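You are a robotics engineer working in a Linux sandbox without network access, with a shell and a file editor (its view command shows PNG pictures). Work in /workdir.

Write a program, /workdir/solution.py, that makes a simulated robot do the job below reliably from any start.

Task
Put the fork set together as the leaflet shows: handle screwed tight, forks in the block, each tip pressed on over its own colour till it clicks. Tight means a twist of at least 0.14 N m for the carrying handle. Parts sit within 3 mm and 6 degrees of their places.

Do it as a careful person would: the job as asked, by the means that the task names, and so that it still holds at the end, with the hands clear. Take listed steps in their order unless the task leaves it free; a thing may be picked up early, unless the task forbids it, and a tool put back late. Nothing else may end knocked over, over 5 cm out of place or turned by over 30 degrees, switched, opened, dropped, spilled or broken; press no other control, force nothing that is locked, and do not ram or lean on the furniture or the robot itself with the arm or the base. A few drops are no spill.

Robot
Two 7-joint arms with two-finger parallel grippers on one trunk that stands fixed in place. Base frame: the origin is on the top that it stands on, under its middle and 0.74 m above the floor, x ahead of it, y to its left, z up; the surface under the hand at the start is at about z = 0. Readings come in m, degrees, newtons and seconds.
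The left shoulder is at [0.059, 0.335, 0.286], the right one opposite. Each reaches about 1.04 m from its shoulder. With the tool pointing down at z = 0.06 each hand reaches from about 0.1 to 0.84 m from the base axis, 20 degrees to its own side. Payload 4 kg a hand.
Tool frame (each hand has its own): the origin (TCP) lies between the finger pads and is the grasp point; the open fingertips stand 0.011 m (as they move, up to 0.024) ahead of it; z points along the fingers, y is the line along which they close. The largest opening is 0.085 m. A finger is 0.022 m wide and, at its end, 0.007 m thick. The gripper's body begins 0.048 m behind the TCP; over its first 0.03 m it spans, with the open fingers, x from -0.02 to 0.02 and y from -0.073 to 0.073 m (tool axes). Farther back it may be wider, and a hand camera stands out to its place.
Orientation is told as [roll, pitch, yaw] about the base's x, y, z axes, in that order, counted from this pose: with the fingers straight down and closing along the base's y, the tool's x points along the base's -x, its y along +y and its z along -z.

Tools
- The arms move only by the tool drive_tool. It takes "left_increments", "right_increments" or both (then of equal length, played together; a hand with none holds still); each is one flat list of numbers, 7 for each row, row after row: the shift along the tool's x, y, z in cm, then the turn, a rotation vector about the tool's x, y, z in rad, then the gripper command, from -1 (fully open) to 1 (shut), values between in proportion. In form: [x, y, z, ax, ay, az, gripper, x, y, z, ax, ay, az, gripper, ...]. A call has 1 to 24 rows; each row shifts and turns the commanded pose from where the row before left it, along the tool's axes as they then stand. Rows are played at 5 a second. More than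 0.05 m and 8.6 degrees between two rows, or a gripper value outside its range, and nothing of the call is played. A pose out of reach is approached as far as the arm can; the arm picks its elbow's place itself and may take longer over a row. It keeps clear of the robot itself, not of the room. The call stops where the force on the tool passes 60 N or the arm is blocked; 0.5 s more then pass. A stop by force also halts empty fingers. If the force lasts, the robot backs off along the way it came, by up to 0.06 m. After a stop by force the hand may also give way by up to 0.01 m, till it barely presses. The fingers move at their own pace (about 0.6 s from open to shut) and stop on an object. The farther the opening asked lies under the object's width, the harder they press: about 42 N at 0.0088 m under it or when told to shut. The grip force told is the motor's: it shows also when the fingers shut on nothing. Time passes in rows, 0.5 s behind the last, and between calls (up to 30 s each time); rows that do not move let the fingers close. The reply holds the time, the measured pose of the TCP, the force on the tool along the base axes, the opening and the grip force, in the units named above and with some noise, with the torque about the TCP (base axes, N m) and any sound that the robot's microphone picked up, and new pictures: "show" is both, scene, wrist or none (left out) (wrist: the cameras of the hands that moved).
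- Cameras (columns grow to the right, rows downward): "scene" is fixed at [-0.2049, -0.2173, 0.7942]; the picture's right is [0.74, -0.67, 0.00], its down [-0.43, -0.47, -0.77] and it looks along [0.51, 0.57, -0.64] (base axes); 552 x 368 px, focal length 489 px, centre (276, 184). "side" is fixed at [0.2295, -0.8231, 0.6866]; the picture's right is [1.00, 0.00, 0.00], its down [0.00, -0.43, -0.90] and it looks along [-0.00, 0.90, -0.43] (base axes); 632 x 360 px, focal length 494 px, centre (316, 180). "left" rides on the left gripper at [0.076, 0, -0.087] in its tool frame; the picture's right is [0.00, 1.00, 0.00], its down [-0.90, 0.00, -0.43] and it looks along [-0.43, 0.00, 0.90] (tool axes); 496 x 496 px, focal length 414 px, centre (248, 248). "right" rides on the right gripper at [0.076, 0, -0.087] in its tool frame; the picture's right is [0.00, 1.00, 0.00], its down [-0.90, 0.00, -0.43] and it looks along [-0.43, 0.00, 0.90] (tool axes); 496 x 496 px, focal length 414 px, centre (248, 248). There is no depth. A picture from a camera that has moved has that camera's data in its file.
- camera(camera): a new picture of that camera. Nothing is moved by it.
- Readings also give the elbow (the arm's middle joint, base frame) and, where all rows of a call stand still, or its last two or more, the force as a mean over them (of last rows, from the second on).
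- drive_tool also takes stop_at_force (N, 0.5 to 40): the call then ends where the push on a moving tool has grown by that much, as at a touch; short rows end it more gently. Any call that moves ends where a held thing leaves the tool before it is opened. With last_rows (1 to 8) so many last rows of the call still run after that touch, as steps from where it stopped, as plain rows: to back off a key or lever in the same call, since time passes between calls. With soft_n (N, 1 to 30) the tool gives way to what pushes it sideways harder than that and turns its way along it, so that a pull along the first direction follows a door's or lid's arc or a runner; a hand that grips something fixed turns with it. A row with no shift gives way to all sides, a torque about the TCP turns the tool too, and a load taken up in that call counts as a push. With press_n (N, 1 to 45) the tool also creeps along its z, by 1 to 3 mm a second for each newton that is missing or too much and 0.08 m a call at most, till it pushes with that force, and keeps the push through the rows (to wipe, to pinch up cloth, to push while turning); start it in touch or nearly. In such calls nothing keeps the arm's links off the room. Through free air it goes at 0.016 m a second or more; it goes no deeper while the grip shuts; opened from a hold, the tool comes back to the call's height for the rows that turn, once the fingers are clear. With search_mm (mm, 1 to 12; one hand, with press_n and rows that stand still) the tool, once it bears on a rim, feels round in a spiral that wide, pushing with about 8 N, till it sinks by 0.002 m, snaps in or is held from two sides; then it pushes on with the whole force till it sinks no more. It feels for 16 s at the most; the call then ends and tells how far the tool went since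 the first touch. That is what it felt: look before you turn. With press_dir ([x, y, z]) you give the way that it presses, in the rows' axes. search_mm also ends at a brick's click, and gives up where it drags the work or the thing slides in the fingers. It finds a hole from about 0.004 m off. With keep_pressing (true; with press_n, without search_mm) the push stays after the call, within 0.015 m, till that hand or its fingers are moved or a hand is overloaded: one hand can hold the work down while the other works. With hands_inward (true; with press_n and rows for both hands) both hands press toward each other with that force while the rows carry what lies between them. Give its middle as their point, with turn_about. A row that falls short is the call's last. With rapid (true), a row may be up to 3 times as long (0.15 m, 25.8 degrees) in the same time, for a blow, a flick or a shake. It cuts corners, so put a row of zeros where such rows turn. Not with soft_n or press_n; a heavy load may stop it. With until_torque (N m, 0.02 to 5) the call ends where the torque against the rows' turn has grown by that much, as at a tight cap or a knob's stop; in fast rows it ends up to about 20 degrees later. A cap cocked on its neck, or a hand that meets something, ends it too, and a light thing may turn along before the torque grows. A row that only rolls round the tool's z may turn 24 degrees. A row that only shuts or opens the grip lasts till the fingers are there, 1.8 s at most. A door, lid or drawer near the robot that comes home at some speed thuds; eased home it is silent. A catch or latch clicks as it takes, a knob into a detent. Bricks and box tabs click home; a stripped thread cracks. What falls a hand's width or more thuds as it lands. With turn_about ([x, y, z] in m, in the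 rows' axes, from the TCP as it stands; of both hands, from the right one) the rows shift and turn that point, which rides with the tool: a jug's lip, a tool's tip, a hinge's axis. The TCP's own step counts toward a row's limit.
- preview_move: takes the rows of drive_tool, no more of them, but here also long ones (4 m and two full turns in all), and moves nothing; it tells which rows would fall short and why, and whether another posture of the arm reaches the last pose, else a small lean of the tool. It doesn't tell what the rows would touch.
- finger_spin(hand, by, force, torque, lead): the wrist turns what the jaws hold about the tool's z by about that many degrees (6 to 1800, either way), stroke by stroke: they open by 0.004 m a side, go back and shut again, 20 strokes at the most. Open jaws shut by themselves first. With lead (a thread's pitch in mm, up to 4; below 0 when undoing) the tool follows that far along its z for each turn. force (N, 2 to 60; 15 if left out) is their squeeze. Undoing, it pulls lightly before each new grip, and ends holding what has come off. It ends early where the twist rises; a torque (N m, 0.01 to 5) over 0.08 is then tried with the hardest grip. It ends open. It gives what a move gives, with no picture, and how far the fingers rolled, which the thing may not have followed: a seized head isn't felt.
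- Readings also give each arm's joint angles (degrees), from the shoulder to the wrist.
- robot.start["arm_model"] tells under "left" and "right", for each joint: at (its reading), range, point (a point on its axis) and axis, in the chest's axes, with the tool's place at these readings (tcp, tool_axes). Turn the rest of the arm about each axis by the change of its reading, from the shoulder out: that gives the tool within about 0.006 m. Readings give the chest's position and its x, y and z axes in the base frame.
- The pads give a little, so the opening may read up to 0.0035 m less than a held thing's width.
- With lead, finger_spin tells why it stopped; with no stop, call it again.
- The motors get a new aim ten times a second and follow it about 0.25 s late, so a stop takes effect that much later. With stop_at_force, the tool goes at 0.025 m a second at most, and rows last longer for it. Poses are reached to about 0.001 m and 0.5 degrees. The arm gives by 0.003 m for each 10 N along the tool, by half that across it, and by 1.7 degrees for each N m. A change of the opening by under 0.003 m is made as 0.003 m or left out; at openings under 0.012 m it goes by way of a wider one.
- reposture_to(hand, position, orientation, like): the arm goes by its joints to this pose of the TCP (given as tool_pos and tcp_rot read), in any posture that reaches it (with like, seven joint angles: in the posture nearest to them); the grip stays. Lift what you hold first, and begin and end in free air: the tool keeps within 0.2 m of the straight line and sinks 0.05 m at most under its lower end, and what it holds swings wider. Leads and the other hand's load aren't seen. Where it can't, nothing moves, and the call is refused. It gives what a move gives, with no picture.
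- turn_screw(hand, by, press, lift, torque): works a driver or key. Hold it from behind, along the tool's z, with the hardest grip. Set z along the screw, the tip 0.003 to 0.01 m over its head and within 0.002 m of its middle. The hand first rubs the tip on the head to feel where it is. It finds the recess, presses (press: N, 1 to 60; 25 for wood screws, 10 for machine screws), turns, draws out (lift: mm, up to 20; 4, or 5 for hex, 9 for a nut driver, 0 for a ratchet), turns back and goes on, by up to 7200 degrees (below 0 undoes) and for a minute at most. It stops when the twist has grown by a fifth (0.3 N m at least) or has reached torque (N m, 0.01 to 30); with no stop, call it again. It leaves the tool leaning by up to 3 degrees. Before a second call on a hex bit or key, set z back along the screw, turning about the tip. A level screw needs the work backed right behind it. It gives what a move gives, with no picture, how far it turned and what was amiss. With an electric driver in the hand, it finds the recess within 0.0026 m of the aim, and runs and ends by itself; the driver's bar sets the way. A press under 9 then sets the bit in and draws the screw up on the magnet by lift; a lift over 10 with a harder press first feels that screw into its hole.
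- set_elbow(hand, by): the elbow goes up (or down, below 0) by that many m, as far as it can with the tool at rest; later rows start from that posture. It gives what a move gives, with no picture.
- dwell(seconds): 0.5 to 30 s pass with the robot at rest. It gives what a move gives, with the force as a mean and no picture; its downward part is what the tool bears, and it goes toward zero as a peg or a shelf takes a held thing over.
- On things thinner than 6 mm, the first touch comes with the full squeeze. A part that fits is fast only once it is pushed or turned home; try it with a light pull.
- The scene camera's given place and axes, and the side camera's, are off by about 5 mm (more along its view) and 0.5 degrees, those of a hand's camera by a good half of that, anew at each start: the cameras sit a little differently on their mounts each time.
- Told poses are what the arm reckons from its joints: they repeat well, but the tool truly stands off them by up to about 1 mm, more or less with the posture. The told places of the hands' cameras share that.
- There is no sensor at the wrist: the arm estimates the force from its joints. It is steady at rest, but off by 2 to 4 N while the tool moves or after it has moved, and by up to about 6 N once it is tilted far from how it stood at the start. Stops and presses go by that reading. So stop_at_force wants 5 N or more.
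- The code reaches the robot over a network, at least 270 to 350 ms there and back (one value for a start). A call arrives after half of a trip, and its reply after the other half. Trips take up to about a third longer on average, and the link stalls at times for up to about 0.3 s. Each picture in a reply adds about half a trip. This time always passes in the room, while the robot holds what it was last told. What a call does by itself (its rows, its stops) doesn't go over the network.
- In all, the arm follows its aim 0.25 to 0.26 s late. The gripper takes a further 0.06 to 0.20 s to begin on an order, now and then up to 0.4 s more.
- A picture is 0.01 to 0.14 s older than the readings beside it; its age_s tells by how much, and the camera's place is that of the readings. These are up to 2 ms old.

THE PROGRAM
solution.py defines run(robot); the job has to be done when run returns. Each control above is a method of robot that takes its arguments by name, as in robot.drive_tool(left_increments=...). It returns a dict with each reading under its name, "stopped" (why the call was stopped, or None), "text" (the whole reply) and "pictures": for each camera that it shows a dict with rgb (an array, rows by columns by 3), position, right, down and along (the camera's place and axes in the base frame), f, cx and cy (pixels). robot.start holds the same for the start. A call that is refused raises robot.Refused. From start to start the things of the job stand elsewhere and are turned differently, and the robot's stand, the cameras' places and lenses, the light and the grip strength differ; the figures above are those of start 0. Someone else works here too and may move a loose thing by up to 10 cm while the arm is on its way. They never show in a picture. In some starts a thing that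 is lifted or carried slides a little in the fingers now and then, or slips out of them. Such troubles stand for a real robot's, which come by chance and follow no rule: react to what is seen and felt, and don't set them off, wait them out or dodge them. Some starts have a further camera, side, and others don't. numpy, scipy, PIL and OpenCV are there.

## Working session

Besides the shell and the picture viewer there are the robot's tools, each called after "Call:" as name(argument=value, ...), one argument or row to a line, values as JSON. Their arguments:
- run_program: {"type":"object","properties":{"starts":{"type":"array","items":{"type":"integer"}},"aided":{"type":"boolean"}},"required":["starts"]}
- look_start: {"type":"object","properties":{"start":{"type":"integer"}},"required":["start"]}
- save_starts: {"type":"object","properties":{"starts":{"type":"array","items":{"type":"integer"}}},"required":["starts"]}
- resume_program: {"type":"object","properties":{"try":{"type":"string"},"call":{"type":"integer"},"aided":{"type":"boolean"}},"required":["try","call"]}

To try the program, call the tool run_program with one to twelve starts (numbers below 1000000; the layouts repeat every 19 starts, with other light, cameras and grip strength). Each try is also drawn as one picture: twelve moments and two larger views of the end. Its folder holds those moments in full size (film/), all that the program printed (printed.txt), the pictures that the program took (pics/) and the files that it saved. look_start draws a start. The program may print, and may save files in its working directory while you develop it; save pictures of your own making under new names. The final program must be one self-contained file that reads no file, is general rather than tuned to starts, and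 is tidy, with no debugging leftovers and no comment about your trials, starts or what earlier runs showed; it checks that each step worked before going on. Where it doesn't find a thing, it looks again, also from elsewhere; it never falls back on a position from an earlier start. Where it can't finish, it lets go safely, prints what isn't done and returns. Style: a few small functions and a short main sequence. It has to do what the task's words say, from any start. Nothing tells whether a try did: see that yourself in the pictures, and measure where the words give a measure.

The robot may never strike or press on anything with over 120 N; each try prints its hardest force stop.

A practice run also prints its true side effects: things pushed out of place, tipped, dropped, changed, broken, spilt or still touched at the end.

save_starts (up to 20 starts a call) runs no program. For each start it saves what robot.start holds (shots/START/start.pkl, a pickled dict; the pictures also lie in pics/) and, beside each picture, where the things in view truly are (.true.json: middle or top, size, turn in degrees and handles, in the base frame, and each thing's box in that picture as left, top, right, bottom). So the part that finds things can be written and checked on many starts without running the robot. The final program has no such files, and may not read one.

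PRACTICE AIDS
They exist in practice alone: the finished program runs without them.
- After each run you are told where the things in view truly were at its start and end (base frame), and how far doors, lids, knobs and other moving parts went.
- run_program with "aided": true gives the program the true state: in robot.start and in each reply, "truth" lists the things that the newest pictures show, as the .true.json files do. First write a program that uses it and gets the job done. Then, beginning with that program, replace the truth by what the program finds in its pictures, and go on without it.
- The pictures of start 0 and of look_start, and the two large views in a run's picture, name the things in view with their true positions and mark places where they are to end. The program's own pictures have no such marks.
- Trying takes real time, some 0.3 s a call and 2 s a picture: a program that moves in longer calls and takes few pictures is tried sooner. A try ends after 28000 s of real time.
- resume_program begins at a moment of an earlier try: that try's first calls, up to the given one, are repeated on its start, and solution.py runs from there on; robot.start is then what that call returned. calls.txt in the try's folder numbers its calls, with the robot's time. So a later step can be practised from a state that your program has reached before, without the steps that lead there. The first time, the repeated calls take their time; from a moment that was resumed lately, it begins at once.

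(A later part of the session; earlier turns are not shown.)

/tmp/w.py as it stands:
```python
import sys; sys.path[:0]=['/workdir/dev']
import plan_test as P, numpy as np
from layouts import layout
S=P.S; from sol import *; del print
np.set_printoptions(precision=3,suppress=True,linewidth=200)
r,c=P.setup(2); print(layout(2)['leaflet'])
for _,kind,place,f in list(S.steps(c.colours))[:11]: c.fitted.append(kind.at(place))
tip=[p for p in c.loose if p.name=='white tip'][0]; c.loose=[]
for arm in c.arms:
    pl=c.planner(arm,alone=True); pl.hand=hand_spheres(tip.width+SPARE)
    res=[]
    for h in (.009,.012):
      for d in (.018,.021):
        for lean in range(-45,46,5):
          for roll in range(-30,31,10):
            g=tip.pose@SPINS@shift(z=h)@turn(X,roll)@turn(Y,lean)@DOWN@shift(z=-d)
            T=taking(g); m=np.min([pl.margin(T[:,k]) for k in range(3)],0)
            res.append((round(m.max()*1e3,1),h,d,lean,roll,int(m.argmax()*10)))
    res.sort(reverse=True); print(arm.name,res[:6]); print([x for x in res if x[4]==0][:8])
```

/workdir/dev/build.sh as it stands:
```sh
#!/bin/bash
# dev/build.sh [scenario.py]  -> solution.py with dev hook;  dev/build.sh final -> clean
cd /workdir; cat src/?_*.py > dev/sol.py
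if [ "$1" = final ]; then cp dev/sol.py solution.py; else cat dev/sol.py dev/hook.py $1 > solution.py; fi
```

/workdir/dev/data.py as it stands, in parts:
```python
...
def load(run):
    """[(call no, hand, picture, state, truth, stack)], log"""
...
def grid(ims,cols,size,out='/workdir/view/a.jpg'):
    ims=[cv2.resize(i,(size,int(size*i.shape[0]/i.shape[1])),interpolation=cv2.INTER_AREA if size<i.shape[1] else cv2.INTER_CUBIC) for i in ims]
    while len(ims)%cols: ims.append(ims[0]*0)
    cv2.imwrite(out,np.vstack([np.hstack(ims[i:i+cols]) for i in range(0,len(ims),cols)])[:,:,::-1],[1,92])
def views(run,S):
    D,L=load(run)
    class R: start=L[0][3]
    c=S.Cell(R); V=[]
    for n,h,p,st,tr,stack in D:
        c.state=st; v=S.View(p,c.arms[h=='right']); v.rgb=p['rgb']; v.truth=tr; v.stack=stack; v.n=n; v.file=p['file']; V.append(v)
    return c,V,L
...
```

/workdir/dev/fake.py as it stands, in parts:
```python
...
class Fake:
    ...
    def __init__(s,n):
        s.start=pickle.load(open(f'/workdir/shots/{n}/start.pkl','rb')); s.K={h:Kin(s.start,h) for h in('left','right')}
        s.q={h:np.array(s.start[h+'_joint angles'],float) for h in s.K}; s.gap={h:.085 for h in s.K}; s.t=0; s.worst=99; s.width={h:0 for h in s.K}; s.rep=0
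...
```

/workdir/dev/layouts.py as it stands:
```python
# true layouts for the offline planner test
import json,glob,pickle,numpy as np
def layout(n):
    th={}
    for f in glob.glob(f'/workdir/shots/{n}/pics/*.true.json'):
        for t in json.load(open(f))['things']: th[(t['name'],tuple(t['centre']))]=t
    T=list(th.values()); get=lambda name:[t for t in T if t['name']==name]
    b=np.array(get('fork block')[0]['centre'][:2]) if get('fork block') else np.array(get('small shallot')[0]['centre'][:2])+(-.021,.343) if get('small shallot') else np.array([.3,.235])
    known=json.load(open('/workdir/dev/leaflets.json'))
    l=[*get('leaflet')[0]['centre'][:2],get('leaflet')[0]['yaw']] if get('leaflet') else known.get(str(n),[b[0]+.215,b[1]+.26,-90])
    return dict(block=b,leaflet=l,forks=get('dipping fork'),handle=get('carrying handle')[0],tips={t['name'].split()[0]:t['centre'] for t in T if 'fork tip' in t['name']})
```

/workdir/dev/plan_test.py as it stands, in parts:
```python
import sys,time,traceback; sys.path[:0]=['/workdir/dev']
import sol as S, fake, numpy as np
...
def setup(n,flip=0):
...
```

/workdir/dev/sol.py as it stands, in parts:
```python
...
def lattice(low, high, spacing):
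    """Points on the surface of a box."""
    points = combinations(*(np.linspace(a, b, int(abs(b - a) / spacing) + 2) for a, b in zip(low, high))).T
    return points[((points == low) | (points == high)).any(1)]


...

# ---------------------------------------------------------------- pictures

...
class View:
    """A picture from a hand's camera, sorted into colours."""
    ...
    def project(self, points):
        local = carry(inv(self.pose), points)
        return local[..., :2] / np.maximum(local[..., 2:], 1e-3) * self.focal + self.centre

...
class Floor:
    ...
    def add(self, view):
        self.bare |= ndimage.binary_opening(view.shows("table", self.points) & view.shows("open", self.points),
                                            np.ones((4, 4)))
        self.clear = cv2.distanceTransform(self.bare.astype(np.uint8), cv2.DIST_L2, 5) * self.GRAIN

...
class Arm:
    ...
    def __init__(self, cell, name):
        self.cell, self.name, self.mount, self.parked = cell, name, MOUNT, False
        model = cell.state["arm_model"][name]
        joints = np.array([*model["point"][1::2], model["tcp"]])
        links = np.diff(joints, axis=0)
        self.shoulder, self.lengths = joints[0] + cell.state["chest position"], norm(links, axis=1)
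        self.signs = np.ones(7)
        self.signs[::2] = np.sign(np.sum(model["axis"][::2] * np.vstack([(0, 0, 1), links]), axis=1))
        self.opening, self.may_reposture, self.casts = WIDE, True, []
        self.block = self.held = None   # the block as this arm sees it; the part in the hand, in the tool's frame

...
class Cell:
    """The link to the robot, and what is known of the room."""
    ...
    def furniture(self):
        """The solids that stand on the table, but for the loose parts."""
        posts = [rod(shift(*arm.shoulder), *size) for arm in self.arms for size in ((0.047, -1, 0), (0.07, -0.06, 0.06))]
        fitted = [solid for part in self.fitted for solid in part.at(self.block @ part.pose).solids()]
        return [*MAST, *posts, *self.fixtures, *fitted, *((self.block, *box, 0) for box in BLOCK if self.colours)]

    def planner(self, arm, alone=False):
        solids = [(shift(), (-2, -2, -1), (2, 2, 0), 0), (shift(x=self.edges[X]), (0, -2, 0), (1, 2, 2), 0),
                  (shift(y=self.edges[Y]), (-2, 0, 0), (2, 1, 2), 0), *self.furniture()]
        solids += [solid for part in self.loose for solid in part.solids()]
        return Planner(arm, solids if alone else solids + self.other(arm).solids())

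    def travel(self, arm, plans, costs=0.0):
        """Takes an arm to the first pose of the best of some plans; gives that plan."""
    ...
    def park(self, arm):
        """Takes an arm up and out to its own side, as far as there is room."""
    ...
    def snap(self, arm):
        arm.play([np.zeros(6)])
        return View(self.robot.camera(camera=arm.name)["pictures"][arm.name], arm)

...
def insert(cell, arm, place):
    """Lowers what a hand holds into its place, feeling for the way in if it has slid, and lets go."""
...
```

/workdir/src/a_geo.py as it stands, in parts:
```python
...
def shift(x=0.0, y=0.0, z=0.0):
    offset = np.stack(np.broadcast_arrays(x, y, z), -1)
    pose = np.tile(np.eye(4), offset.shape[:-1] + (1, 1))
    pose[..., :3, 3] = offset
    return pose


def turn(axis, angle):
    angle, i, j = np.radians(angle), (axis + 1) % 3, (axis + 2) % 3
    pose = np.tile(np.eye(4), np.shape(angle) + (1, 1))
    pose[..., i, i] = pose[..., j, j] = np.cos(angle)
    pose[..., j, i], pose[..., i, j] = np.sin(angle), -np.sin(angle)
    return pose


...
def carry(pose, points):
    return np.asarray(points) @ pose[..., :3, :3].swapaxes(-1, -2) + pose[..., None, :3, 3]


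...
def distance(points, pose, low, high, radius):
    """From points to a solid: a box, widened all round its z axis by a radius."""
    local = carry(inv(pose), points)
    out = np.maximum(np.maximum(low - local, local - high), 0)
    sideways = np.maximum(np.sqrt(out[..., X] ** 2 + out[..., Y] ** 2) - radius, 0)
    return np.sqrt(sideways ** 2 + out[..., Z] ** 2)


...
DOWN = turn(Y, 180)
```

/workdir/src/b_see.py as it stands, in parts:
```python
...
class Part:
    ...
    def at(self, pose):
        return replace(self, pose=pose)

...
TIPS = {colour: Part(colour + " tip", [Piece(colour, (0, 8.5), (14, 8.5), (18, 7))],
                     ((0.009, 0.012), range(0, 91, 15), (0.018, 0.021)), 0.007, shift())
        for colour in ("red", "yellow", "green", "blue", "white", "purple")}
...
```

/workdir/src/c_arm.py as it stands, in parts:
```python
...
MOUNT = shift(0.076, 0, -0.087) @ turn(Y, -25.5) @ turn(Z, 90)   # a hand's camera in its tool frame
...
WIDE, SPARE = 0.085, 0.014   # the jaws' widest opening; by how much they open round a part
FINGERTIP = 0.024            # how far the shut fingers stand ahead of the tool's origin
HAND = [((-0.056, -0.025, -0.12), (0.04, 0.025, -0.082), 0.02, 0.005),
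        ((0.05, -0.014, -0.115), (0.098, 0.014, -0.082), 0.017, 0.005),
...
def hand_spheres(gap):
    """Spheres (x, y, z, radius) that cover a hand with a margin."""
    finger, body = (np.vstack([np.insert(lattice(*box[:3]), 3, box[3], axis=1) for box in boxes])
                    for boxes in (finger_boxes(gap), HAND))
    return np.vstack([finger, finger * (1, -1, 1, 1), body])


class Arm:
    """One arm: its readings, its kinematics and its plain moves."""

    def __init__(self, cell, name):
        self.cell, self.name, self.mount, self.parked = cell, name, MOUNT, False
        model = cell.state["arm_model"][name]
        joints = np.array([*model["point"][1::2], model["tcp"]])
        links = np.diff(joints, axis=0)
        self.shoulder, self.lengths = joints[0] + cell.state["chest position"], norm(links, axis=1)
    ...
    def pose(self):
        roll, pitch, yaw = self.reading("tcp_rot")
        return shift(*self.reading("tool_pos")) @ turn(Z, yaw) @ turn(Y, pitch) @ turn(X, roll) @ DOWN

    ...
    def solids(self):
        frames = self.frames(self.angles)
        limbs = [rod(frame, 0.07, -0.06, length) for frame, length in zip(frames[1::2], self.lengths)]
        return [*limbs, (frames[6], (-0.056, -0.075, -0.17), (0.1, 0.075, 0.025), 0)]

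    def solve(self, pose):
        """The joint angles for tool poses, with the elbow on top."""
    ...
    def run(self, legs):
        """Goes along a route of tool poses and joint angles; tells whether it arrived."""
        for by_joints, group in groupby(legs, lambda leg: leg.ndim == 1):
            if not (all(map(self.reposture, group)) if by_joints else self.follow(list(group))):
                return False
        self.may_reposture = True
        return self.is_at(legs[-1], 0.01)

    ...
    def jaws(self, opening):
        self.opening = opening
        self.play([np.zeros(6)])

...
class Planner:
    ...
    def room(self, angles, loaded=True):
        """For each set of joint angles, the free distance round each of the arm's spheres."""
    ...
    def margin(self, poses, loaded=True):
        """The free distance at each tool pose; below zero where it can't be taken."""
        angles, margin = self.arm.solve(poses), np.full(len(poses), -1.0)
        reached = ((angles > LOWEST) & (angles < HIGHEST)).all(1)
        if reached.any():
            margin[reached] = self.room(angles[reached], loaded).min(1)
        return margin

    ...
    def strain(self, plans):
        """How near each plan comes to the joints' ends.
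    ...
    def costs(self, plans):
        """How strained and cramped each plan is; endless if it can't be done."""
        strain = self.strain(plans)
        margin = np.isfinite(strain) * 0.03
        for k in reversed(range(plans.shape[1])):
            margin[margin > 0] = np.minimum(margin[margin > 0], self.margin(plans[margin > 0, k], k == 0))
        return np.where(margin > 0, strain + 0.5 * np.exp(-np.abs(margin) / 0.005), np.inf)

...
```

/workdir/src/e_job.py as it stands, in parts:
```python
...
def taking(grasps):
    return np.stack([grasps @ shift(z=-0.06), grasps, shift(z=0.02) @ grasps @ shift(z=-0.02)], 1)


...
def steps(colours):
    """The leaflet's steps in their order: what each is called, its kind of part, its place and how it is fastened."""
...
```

```bash
cd /workdir; grep -i "white" runs/009_start2/printed.txt | head; cat > /tmp/w2.py <<'E'
exec(open('/tmp/w.py').read().split('for arm in')[0])
arm=c.arms[0]; pl=c.planner(arm,alone=True); pl.hand=hand_spheres(tip.width+SPARE)
for lean in (0,-5,-10,-15):
  for spin in (120,130,140,150,160,170,180):
    g=tip.pose@turn(Z,spin)@shift(z=.009)@turn(Y,lean)@DOWN@shift(z=-.021)
    out=[]
    for T in taking(g[None])[0]:
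        P_=carry(T,pl.hand[:,:3]); D=np.array([distance(P_,*s) for s in pl.solids[1:]])-pl.hand[:,3]
        i,j=np.unravel_index(D.argmin(),D.shape); out.append(f'{D.min()*1e3:5.1f} s{i+1} {pl.hand[j,:3]} limb {pl.room(arm.solve(T[None]))[0,:15].min()*1e3:.0f}')
    print(lean,spin,' | '.join(out[:2]))
print(len(pl.solids))
E
python /tmp/w2.py
```

```text
[0.566, 0.546, -93]
0 120  -4.0 s46 [-0.02   0.05  -0.045] limb 14 |  -4.0 s46 [-0.02  0.05 -0.08] limb 9
0 130  -4.0 s46 [-0.02   0.067 -0.045] limb 14 |  -5.0 s46 [-0.056  0.025 -0.12 ] limb 9
0 140  -4.0 s46 [-0.02   0.067 -0.045] limb 14 |  -5.0 s46 [-0.056  0.025 -0.12 ] limb 9
0 150  -1.9 s46 [-0.02   0.067 -0.045] limb 14 |  -5.0 s46 [-0.056  0.025 -0.12 ] limb 9
0 160   3.1 s22 [-0.056  0.025 -0.12 ] limb 14 |  -5.0 s11 [ 0.098 -0.014 -0.082] limb 9
0 170   4.5 s22 [-0.056  0.025 -0.12 ] limb 14 |  -5.0 s11 [ 0.098 -0.014 -0.082] limb 9
0 180   7.3 s22 [-0.056  0.008 -0.12 ] limb 14 |  -5.0 s11 [ 0.098 -0.014 -0.082] limb 9
-5 120  -4.0 s46 [-0.02   0.067 -0.045] limb 24 |  -4.0 s46 [-0.02   0.067 -0.08 ] limb 15
-5 130  -4.0 s46 [-0.02   0.067 -0.045] limb 27 |  -4.0 s46 [-0.02   0.067 -0.08 ] limb 17
-5 140  -1.0 s46 [-0.02   0.067 -0.045] limb 30 |  -4.0 s46 [-0.02   0.067 -0.045] limb 18
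-5 150   7.7 s46 [-0.02   0.067 -0.045] limb 32 |  -5.0 s11 [ 0.098 -0.014 -0.099] limb 19
-5 160   6.3 s11 [ 0.098 -0.014 -0.082] limb 33 |  -5.0 s11 [ 0.082 -0.014 -0.082] limb 20
-5 170   4.8 s11 [ 0.098 -0.014 -0.082] limb 34 |  -5.0 s11 [ 0.082 -0.014 -0.082] limb 21
-5 180   5.1 s11 [ 0.098  0.014 -0.082] limb 35 |  -5.0 s11 [ 0.082  0.    -0.082] limb 21
-10 120  -4.0 s46 [-0.02   0.067 -0.045] limb 35 |  -4.0 s11 [ 0.02  -0.067 -0.045] limb 21
-10 130  -1.0 s46 [-0.02   0.067 -0.045] limb 42 |  -4.0 s46 [-0.02   0.067 -0.062] limb 24
-10 140   7.5 s46 [-0.02   0.067 -0.045] limb 42 |  -2.0 s11 [ 0.082 -0.014 -0.082] limb 27
-10 150  -4.5 s11 [ 0.098 -0.014 -0.082] limb 42 |  -5.0 s11 [ 0.082 -0.014 -0.099] limb 30
-10 160  -5.0 s11 [ 0.098 -0.014 -0.082] limb 41 |  -5.0 s11 [ 0.082 -0.014 -0.099] limb 32
-10 170  -5.0 s11 [ 0.098 -0.014 -0.099] limb 41 |  -5.0 s11 [ 0.082 -0.014 -0.115] limb 33
-10 180  -5.0 s11 [ 0.098 -0.014 -0.082] limb 41 |  -5.0 s11 [ 0.082 -0.014 -0.099] limb 33
-15 120  -2.5 s46 [-0.02   0.067 -0.045] limb 42 |  -4.0 s11 [ 0.02  -0.045 -0.018] limb 27
-15 130   6.1 s46 [-0.02   0.067 -0.045] limb 41 |  -4.0 s11 [ 0.02  -0.067 -0.045] limb 32
-15 140   5.1 s11 [ 0.075 -0.04  -0.14 ] limb 40 | -12.0 s11 [ 0.075 -0.04  -0.14 ] limb 29
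-15 150  -5.0 s11 [ 0.082 -0.014 -0.082] limb 39 | -12.0 s11 [ 0.075 -0.04  -0.14 ] limb 26
-15 160  -5.0 s11 [ 0.082 -0.014 -0.099] limb 39 | -12.0 s11 [ 0.075 -0.04  -0.14 ] limb 24
-15 170  -5.0 s11 [ 0.082 -0.014 -0.099] limb 38 | -12.0 s11 [ 0.075 -0.04  -0.14 ] limb 23
-15 180  -5.0 s11 [ 0.082 -0.014 -0.099] limb 38 | -12.0 s11 [ 0.075  0.013 -0.14 ] limb 22
48
```

```bash
cd /workdir; cat > /tmp/h.py <<'E'
import sys,pickle,cv2; sys.path[:0]=['/workdir/dev']
import sol as S, numpy as np, data
ims=[]
for n in range(19):
    st=pickle.load(open(f'shots/{n}/start.pkl','rb'))
    class R: start=st
    c=S.Cell(R)
    for cam in ('scene','side'):
        p=st['pictures'].get(cam)
        if not p: continue
        A=np.array([p['right'],p['down'],p['along']]); pr=lambda P:((P-p['position'])@A.T)[:,:2]/((P-p['position'])@A.T)[:,2:]*p['f']+(p['cx'],p['cy'])
        for a in c.arms:
            m=S.carry(a.pose,[(0,0,-.09)]); u,v=pr(m)[0]; d=((m-p['position'])@A.T)[0,2]; h=.13*p['f']/d
            H,W=p['rgb'].shape[:2]
            if d>0 and h*.6<u<W-h*.6 and h*.6<v<H-h*.6:
                k=400/(2*h); M=np.array([[k,0,200-k*u],[0,k,200-k*v]]); im=cv2.warpAffine(p['rgb'],M,(400,400),flags=cv2.INTER_CUBIC)
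                im=np.clip((im/255.)**.55*300,0,255).astype(np.uint8)
                for b in S.HAND:
                    for x,y in pr(S.carry(a.pose,S.lattice(b[0],b[1],1)))@M[:,:2].T+M[:,2]: cv2.circle(im,(int(x),int(y)),2,(255,255,0),-1)
                cv2.putText(im,f'{n} {cam} {a.name}',(5,15),0,.5,(255,0,0)); ims.append((d,im))
ims.sort(key=lambda x:x[0]); print([round(d,2) for d,_ in ims]); data.grid([i for _,i in ims[:8]],4,400)
E
python /tmp/h.py
```

```text
[np.float64(0.51), np.float64(0.54), np.float64(0.56), np.float64(0.56), np.float64(0.58), np.float64(0.64), np.float64(0.67), np.float64(0.67), np.float64(0.67), np.float64(0.69), np.float64(0.7), np.float64(0.71), np.float64(0.72), np.float64(0.73), np.float64(0.74), np.float64(0.76), np.float64(0.77), np.float64(0.77), np.float64(0.85), np.float64(0.94), np.float64(0.94), np.float64(0.96), np.float64(1.07), np.float64(1.11), np.float64(1.24), np.float64(1.29), np.float64(1.3), np.float64(1.3), np.float64(1.34), np.float64(1.48), np.float64(1.55)]
```

View /workdir/view/a.jpg

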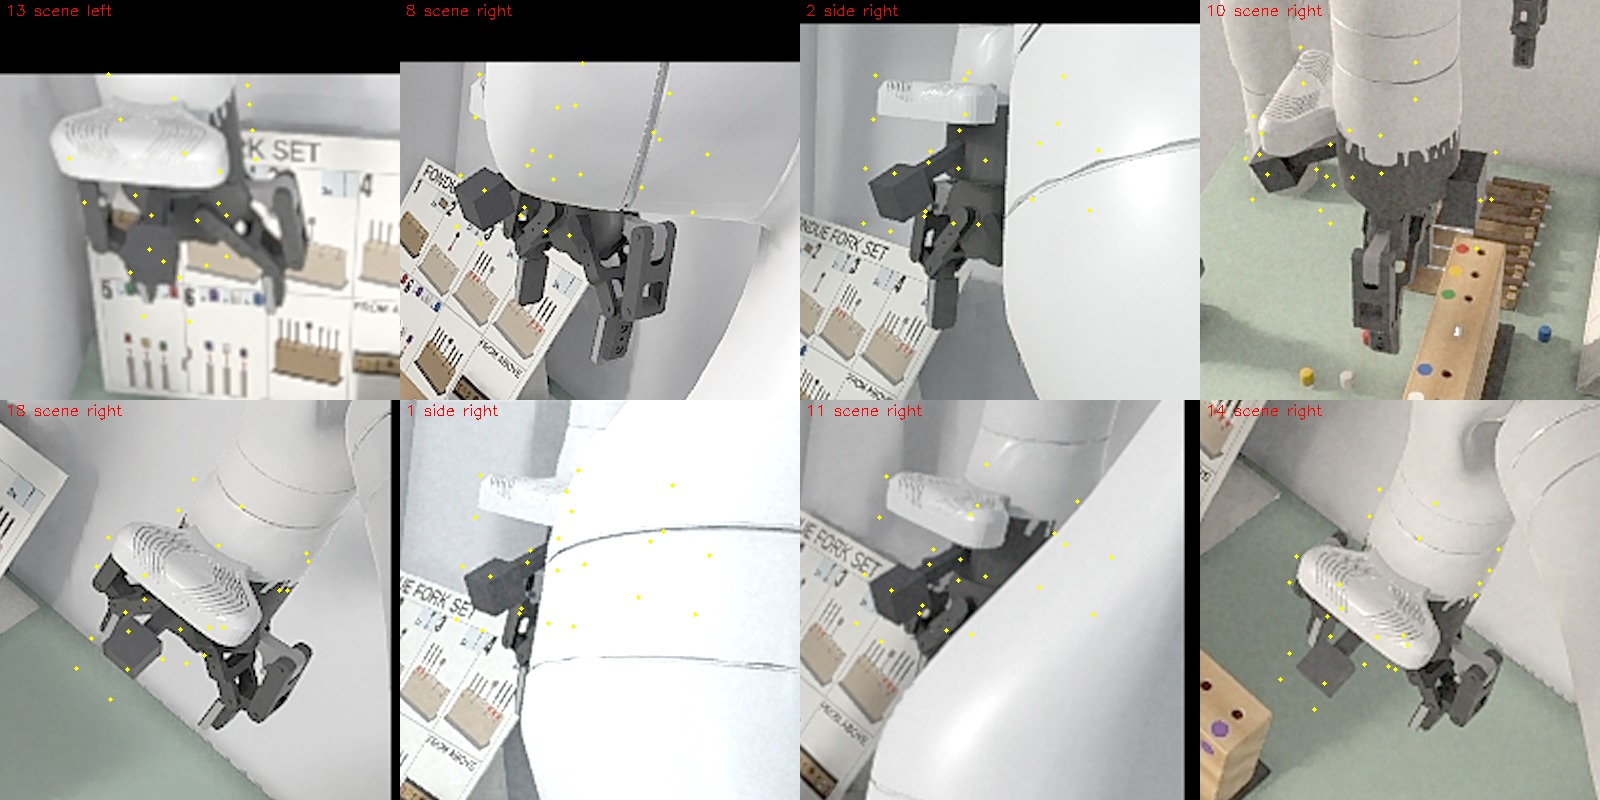

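```bash
cd /workdir; cat > dev/s_hand.py <<'E'
def _scenario(robot):
    cell = Cell(robot); L, R = cell.arms
    cell.edges = np.array([0.68, 0.6])
    P = np.array([0.33, 0.14, 0.33])
    cams = shift(*(P + (0, 0, 0.09))) @ turn(X, -90) @ turn(Z, range(0, 360, 90)) @ shift(z=-0.29)
    for yaw in (180, 135, 90, 45, 225, 270):
        try:
            cell.travel(L, (shift(*P) @ turn(Z, yaw) @ DOWN)[None, None]); L.jaws(0.031)
            if yaw == 180: cell.travel(R, (cams @ inv(MOUNT))[:, None])
            cell.snap(R)
        except Trouble as e: print(yaw, e)
E
dev/build.sh dev/s_hand.py
```

```text
(no output)
```

Call:
run_program(
  starts=[2],
  aided=true,
)

```text
start 2: the program ran to its end; ended at 0 s after 0 calls; force stops 0; side effects: none; picture: runs/016_start2/film.png
truly, at the start (base frame, m): dipping fork middle [0.269, 0.721, 0.03], turned -85.0 degrees; dipping fork middle [0.273, 0.68, 0.03], turned -85.0 degrees; dipping fork middle [0.277, 0.64, 0.03], turned -85.0 degrees; dipping fork middle [0.281, 0.599, 0.03], turned -85.0 degrees; dipping fork middle [0.284, 0.558, 0.03], turned -85.0 degrees; dipping fork middle [0.288, 0.517, 0.03], turned -85.0 degrees; carrying handle middle [0.476, 0.169, 0.016], turned 12.0 degrees; red fork tip middle [0.311, 0.054, 0.009], turned -1.0 degrees; yellow fork tip middle [0.433, 0.448, 0.009], turned 109.0 degrees; green fork tip middle [0.482, 0.294, 0.009], turned 82.0 degrees; blue fork tip middle [0.141, 0.415, 0.009], turned 4.0 degrees; white fork tip middle [0.431, 0.388, 0.009], turned -158.0 degrees; purple fork tip middle [0.223, 0.102, 0.009], turned 79.0 degrees; small shallot middle [0.371, -0.058, 0.02], turned -115.0 degrees; bouillon cube middle [0.431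, -0.058, 0.02], turned -108.0 degrees; small peeled clove middle [0.311, -0.058, 0.02], turned -93.0 degrees
truly, at the end (base frame, m): dipping fork middle [0.269, 0.721, 0.03], turned -85.0 degrees; dipping fork middle [0.273, 0.68, 0.03], turned -85.0 degrees; dipping fork middle [0.277, 0.64, 0.03], turned -85.0 degrees; dipping fork middle [0.281, 0.599, 0.03], turned -85.0 degrees; dipping fork middle [0.284, 0.558, 0.03], turned -85.0 degrees; dipping fork middle [0.288, 0.517, 0.03], turned -85.0 degrees; carrying handle middle [0.476, 0.169, 0.016], turned 12.0 degrees; red fork tip middle [0.311, 0.054, 0.009], turned -1.0 degrees; yellow fork tip middle [0.433, 0.448, 0.009], turned 109.0 degrees; green fork tip middle [0.482, 0.294, 0.009], turned 82.0 degrees; blue fork tip middle [0.141, 0.415, 0.009], turned 4.0 degrees; white fork tip middle [0.431, 0.388, 0.009], turned -158.0 degrees; purple fork tip middle [0.223, 0.102, 0.009], turned 79.0 degrees; small shallot middle [0.371, -0.058, 0.02], turned -115.0 degrees; bouillon cube middle [0.431, -0.058, 0.02], turned -108.0 degrees; small peeled clove middle [0.311, -0.058, 0.02], turned -93.0 degrees
```

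```bash
cd /workdir; cat runs/016_start2/dbg.txt; cat > dev/s_hand.py <<'E'
def _scenario(robot):
    cell = Cell(robot); L, R = cell.arms
    cell.edges = np.array([0.68, 0.75])
    P = np.array([0.38, 0.14, 0.33])
    cell.park(R)
    cams = shift(*(P + (0, 0, 0.09))) @ turn(X, -90) @ turn(Z, range(0, 360, 90)) @ shift(z=-0.29)
    for yaw in (180, 135, 90, 45, 225, 270):
        try:
            cell.travel(L, (shift(*P) @ turn(Z, yaw) @ DOWN)[None, None]); L.jaws(0.031)
            if yaw == 180: cell.travel(R, (cams @ inv(MOUNT))[:, None])
            cell.snap(R)
        except Trouble as e: print(yaw, e)
E
dev/build.sh dev/s_hand.py; cat > dev/dry.py <<'E'
import sys,os; sys.path[:0]=['/workdir/dev','/workdir']; import fake, solution; os.chdir('/tmp'); solution.run(fake.Fake(int(sys.argv[1])))
E
python dev/dry.py 2
```

```text
[0 t=0] NOWAY left <module>/run/travel
180 the left arm has no free way
[0 t=0] NOWAY left <module>/run/travel
135 the left arm has no free way
[0 t=0] NOWAY left <module>/run/travel
90 the left arm has no free way
[0 t=0] NOWAY left <module>/run/travel
45 the left arm has no free way
[0 t=0] NOWAY left <module>/run/travel
225 the left arm has no free way
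[0 t=0] NOWAY left <module>/run/travel
270 the left arm has no free way
cpu 0 calls 1 pics 0
cpu 0 calls 34 pics 6
```

Call:
run_program(
  starts=[2],
  aided=true,
)

```text
start 2: the program ran to its end; ended at 59 s after 33 calls; force stops 0; side effects: none; picture: runs/017_start2/film.png
truly, at the start (base frame, m): dipping fork middle [0.269, 0.721, 0.03], turned -85.0 degrees; dipping fork middle [0.273, 0.68, 0.03], turned -85.0 degrees; dipping fork middle [0.277, 0.64, 0.03], turned -85.0 degrees; dipping fork middle [0.281, 0.599, 0.03], turned -85.0 degrees; dipping fork middle [0.284, 0.558, 0.03], turned -85.0 degrees; dipping fork middle [0.288, 0.517, 0.03], turned -85.0 degrees; carrying handle middle [0.476, 0.169, 0.016], turned 12.0 degrees; red fork tip middle [0.311, 0.054, 0.009], turned -1.0 degrees; yellow fork tip middle [0.433, 0.448, 0.009], turned 109.0 degrees; green fork tip middle [0.482, 0.294, 0.009], turned 82.0 degrees; blue fork tip middle [0.141, 0.415, 0.009], turned 4.0 degrees; white fork tip middle [0.431, 0.388, 0.009], turned -158.0 degrees; purple fork tip middle [0.223, 0.102, 0.009], turned 79.0 degrees; small shallot middle [0.371, -0.058, 0.02], turned -115.0 degrees; bouillon cube middle [0.431, -0.058, 0.02], turned -108.0 degrees; small peeled clove middle [0.311, -0.058, 0.02], turned -93.0 degrees
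truly, at the end (base frame, m): dipping fork middle [0.269, 0.721, 0.03], turned -85.0 degrees; dipping fork middle [0.273, 0.68, 0.03], turned -85.0 degrees; dipping fork middle [0.277, 0.64, 0.03], turned -85.0 degrees; dipping fork middle [0.281, 0.599, 0.03], turned -85.0 degrees; dipping fork middle [0.284, 0.558, 0.03], turned -85.0 degrees; dipping fork middle [0.288, 0.517, 0.03], turned -85.0 degrees; carrying handle middle [0.476, 0.169, 0.016], turned 12.0 degrees; red fork tip middle [0.311, 0.054, 0.009], turned -1.0 degrees; yellow fork tip middle [0.433, 0.448, 0.009], turned 109.0 degrees; green fork tip middle [0.482, 0.294, 0.009], turned 82.0 degrees; blue fork tip middle [0.141, 0.415, 0.009], turned 4.0 degrees; white fork tip middle [0.431, 0.388, 0.009], turned -158.0 degrees; purple fork tip middle [0.223, 0.102, 0.009], turned 79.0 degrees; fork block middle [0.35, 0.285, 0.081], turned -90.0 degrees; small shallot middle [0.371, -0.058, 0.02], turned -115.0 degrees; bouillon cube middle [0.431, -0.058, 0.02], turned -108.0 degrees
```

```bash
cd /workdir; cat > /tmp/h2.py <<'E'
import sys,pickle,cv2; sys.path[:0]=['/workdir/dev']
import sol as S, numpy as np, data
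D,L=data.load('017_start2')
class R: start=L[0][3]
c=S.Cell(R); ims=[]
for n,h,p,st,tr,stack in D:
    c.state=st; v=S.View(p,c.arms[1]); a=c.arms[0]
    u,w=v.project(S.carry(a.pose,[(0.0,0,-.08)]))[0]; k=1.5; M=np.array([[k,0,260-k*u],[0,k,260-k*w]]); im=cv2.warpAffine(p['rgb'],M,(520,520),flags=cv2.INTER_CUBIC)
    im=np.clip((im/255.)**.55*300,0,255).astype(np.uint8)
    for x,y in v.project(S.carry(a.pose,S.hand_spheres(.031)[:,:3]))@M[:,:2].T+M[:,2]: cv2.circle(im,(int(x),int(y)),1,(255,255,0),-1)
    ims.append(im)
data.grid(ims,3,520)
E
python /tmp/h2.py
```

```text
(no output)
```

View /workdir/view/a.jpg

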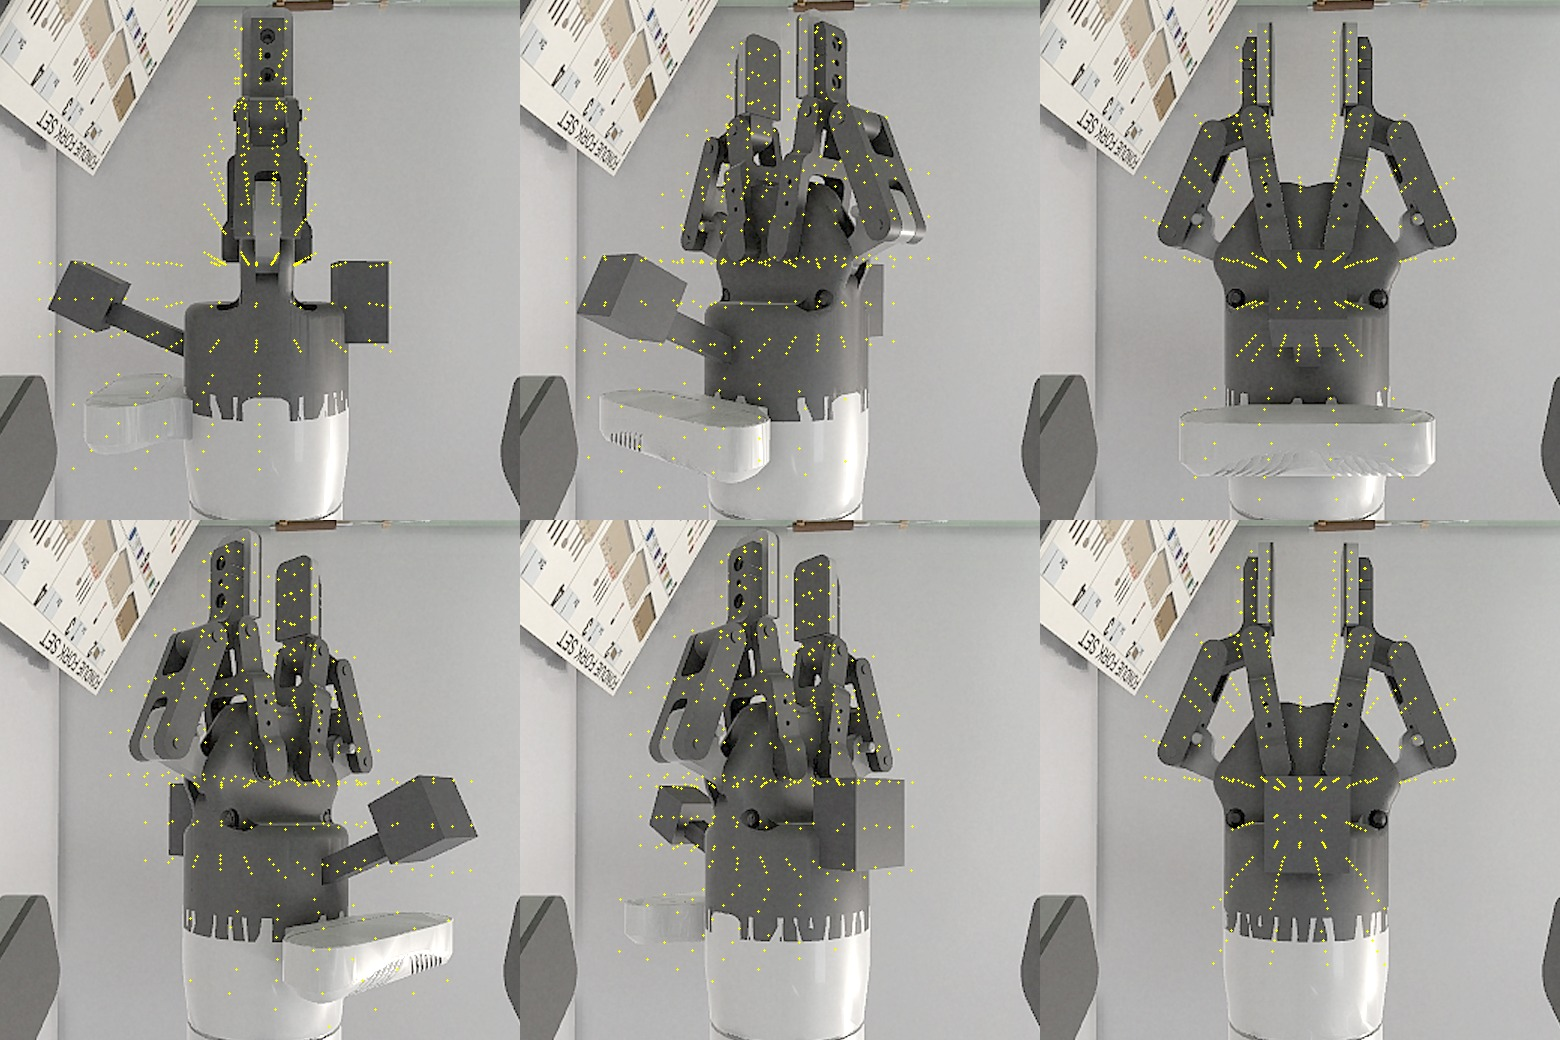

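```bash
cd /workdir; python - <<'E'
p='src/c_arm.py'; s=open(p).read()
old=s[s.index("HAND = [(("):s.index("class Arm:")]
new='''PALM = [((-0.052, -0.016, -0.118), (0, 0.016, -0.081), 0.017, 0.005),
        ((0, -0.04, -0.166), (0.068, 0.04, -0.138), 0.025, 0.012)]
CAMERA = [((-0.0125, -0.012, -0.024), (0.0125, 0.025, 0), 0.013, 0.005)]


def finger_boxes(gap):
    """Boxes round one finger (tool frame), each with the spacing and radius of spheres to cover it."""
    y, z = gap / 2, -0.0135 * (gap / WIDE) ** 2
    return [((-0.011, y, z - 0.013), (0.011, y + 0.007, z + FINGERTIP), 0.013, 0.0015),
            ((-0.008, y + 0.013, z - 0.013), (0.008, y + 0.0135, z + 0.018), 0.017, 0.0015),
            ((-0.02, y, z - 0.05), (0.02, y + 0.015, z - 0.016), 0.021, 0.004),
            ((-0.014, y + 0.015, z - 0.04), (0.014, y + 0.033, z - 0.02), 0.021, 0.004),
            ((-0.014, 0, -0.085), (0.014, 0.06 + y / 4, -0.052), 0.021, 0.004)]


def cover(boxes, pose):
    return np.vstack([np.insert(carry(pose, lattice(*box[:3])), 3, box[3], axis=1) for box in boxes])


def hand_spheres(gap):
    """Spheres (x, y, z, radius) that cover a hand with a margin."""
    fingers = [cover(finger_boxes(gap), side) for side in turn(Z, (0, 180))]
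    return np.vstack([*fingers, cover(PALM, shift()), cover(CAMERA, MOUNT)])


'''
s=s.replace(old,new); open(p,'w').write(s)
E
dev/build.sh; sed -i 's/@M\[:,:2\].T+M\[:,2\]: cv2/@M[:,:2].T+M[:,2]+(7,-3): cv2/' /tmp/h2.py; python /tmp/h2.py; python /tmp/w.py | sed 's/np.float64//g'; python - <<'E'
import sys; sys.path[:0]=['/workdir/dev']
import sol as S, data, numpy as np, cv2
print(len(S.hand_spheres(.03)))
c,V,L=data.views('012_start100',S)
ims=[]; seen=set()
for v in V:
    g=round(float(v.masks['open'].mean()),2)
    if g in seen: continue
    seen.add(g); im=np.clip((v.rgb/255.)**.6*300,0,255).astype(np.uint8); im[cv2.Canny(v.masks['open'].astype(np.uint8)*255,50,100)>0]=(255,255,0); ims.append(im)
data.grid(ims[:4],4,380,'/workdir/view/b.jpg')
E
```

```text
[0.566, 0.546, -93]
left [((3.4), 0.012, 0.021, 0, -10, 220), ((2.6), 0.012, 0.021, -15, -10, 140), ((2.4), 0.012, 0.021, 5, -10, 320), ((2.2), 0.012, 0.018, 0, -10, 220), ((2.1), 0.012, 0.021, -5, 0, 140), ((2.1), 0.012, 0.021, -10, 0, 140)]
[((2.1), 0.012, 0.021, -5, 0, 140), ((2.1), 0.012, 0.021, -10, 0, 140), ((2.1), 0.009, 0.021, -5, 0, 220), ((1.9), 0.012, 0.018, -5, 0, 220), ((1.9), 0.009, 0.018, -5, 0, 220), ((1.6), 0.012, 0.018, -10, 0, 140), ((1.2), 0.009, 0.021, -10, 0, 140), ((0.9), 0.012, 0.021, -15, 0, 130)]
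right [((0.9), 0.012, 0.021, -25, -10, 130), ((-0.1), 0.012, 0.021, 10, -20, 220), ((-1.0), 0.012, 0.021, -15, -20, 150), ((-1.1), 0.012, 0.021, 30, 10, 310), ((-1.1), 0.012, 0.021, -30, -10, 130), ((-1.4), 0.012, 0.021, -20, -10, 130)]
[((-4.0), 0.012, 0.021, 45, 0, 270), ((-4.0), 0.012, 0.021, 40, 0, 270), ((-4.0), 0.012, 0.021, 35, 0, 270), ((-4.0), 0.012, 0.021, 30, 0, 270), ((-4.0), 0.012, 0.021, 25, 0, 270), ((-4.0), 0.012, 0.021, 20, 0, 270), ((-4.0), 0.012, 0.021, -20, 0, 90), ((-4.0), 0.012, 0.021, -25, 0, 90)]
358
```

View /workdir/view/b.jpg

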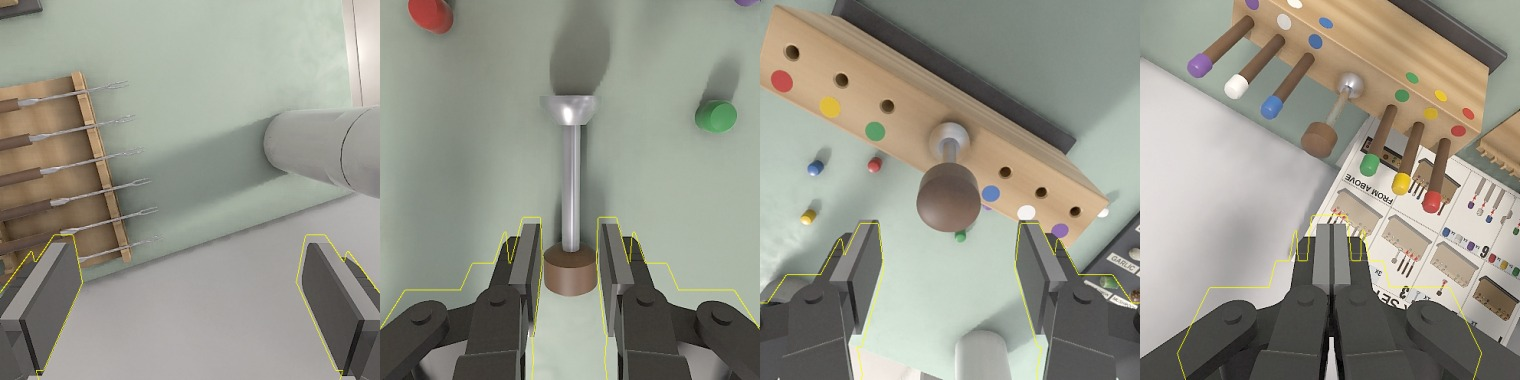

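```bash
cd /workdir; python /tmp/w2.py | cut -d'|' -f2 | head -22
```

```text
[0.566, 0.546, -93]
  -4.0 s46 [-0.014  0.064 -0.085] limb 9
  -4.0 s46 [-0.014  0.064 -0.085] limb 9
  -2.8 s46 [-0.014  0.064 -0.085] limb 9
  -5.0 s46 [-0.052  0.016 -0.118] limb 9
  -5.0 s46 [-0.052  0.016 -0.118] limb 9
  -5.0 s46 [-0.052  0.016 -0.118] limb 9
  -4.0 s46 [-0.052 -0.016 -0.118] limb 9
  -4.0 s46 [-0.014  0.064 -0.085] limb 15
  -4.0 s46 [-0.014  0.064 -0.052] limb 17
   0.9 s11 [ 0.087 -0.013 -0.082] limb 18
  -5.0 s11 [ 0.092 -0.013 -0.093] limb 19
  -5.0 s11 [ 0.097 -0.013 -0.103] limb 20
  -5.0 s11 [ 0.097 -0.013 -0.103] limb 21
  -5.0 s11 [ 0.097 -0.013 -0.103] limb 21
  -4.0 s46 [-0.014  0.064 -0.085] limb 21
  -0.6 s46 [-0.014  0.064 -0.052] limb 24
   1.2 s11 [ 0.076 -0.013 -0.087] limb 27
  -5.0 s11 [ 0.097 -0.013 -0.103] limb 30
  -5.0 s11 [ 0.097 -0.013 -0.103] limb 32
  -5.0 s11 [ 0.097 -0.013 -0.103] limb 33
  -5.0 s11 [ 0.097 -0.013 -0.103] limb 33
```

```bash
cd /workdir; cat > dev/t_map.py <<'E'
import sys; sys.path[:0]=['/workdir/dev']
import plan_test as P, numpy as np
S=P.S; from sol import *; del print
n=int(sys.argv[1]); r,c=P.setup(n)
for _,kind,place,f in list(S.steps(c.colours))[:12]: c.fitted.append(kind.at(place))
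c.loose=[]; tip=TIPS['red']; rng=np.random.default_rng(0); N=1500
def fam(roll,dy,fine=True):
    lean=rng.uniform(-45,45,N) if fine else rng.integers(-3,4,N)*15
    return turn(Z,rng.integers(0,36,N)*10)@shift(0,dy*rng.choice((-1,1),N),.012)@turn(X,rng.uniform(-roll,roll,N))@turn(Y,lean)@DOWN@shift(z=-.021), tip.width+SPARE+2*dy
F={'.':fam(0,0,False),'l':fam(0,0),'r':fam(25,0),'y':fam(0,.027)}
PL=[c.planner(a,alone=True) for a in c.arms]
def ok(p,G,gap):
    for pl in sorted(PL,key=lambda pl:abs(norm(pl.arm.shoulder-p)-.55)):
        pl.hand=hand_spheres(gap); g=shift(*p)@G; g=g[np.isfinite(pl.strain(taking(g)))]
        for b in np.split(g,(20,200)):
            if len(b) and np.isfinite(pl.costs(taking(b)[:,[0,2,1]])).any(): return True
b=c.block[:3,3]; out=[f'layout {n} block {b}']
for x in np.arange(.26,-.16,-.015):
    row=''
    for y in np.arange(.33,-.25,-.03):
        p=np.array([b[0]+x,b[1]+y,0])
        if min(distance([p+(0,0,.005)],*s)[0] for s in c.furniture())<.0085: row+='#'; continue
        row+=next((k for k,(G,gap) in F.items() if ok(p,G,gap)),'X')
    out.append(f'{x:6.3f} '+row)
open(f'/tmp/map{n}.txt','w').write('\n'.join(out)+'\n')
E
export OMP_NUM_THREADS=1; time (echo 2 0 | tr ' ' '\n' | xargs -P2 -n1 python dev/t_map.py); paste /tmp/map2.txt /tmp/map0.txt
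```

```text
layout 2 block [0. 0. 0.]	layout 0 block [0. 0. 0.]
 0.260 XX########..........	 0.260 ##########..........
 0.245 XXXXXXXXXX..........	 0.245 XXXXXXXXXX..........
 0.230 XXXXXXXXXX..........	 0.230 XXXXXXXXXX..........
 0.215 XXXXXXXXXX..........	 0.215 XXXXXXXXXX..........
 0.200 XXXXXXXXXy..........	 0.200 XXXXXXXXXy..........
 0.185 ##XXXXXXXy..........	 0.185 XXXXXXXXXy..........
 0.170 ##########..........	 0.170 ##########..........
 0.155 ##########..........	 0.155 ##########..........
 0.140 ##########..........	 0.140 ##########..........
 0.125 ##########..........	 0.125 ##########..........
 0.110 .#########..........	 0.110 ##########..........
 0.095 ......lyrl..........	 0.095 .......ll...........
 0.080 ....................	 0.080 ....................
 0.065 ....................	 0.065 ....................
 0.050 ......###########...	 0.050 ......###########...
 0.035 ......###########...	 0.035 ......###########...
 0.020 ......###########...	 0.020 ......###########...
 0.005 ......###########...	 0.005 ......###########...
-0.010 ......###########...	-0.010 ......###########...
-0.025 ......###########...	-0.025 ......###########...
-0.040 ......###########...	-0.040 ......###########...
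-0.055 ......###########...	-0.055 ......###########...
-0.070 ......r.............	-0.070 ......r.............
-0.085 ....................	-0.085 ....................
-0.100 ....................	-0.100 ....................
-0.115 ....................	-0.115 ....................
-0.130 ....................	-0.130 ....................
-0.145 ....................	-0.145 ....................
-0.160 ....................	-0.160 ....................
real	0m37.353s
user	1m4.241s
sys	0m6.821s
```

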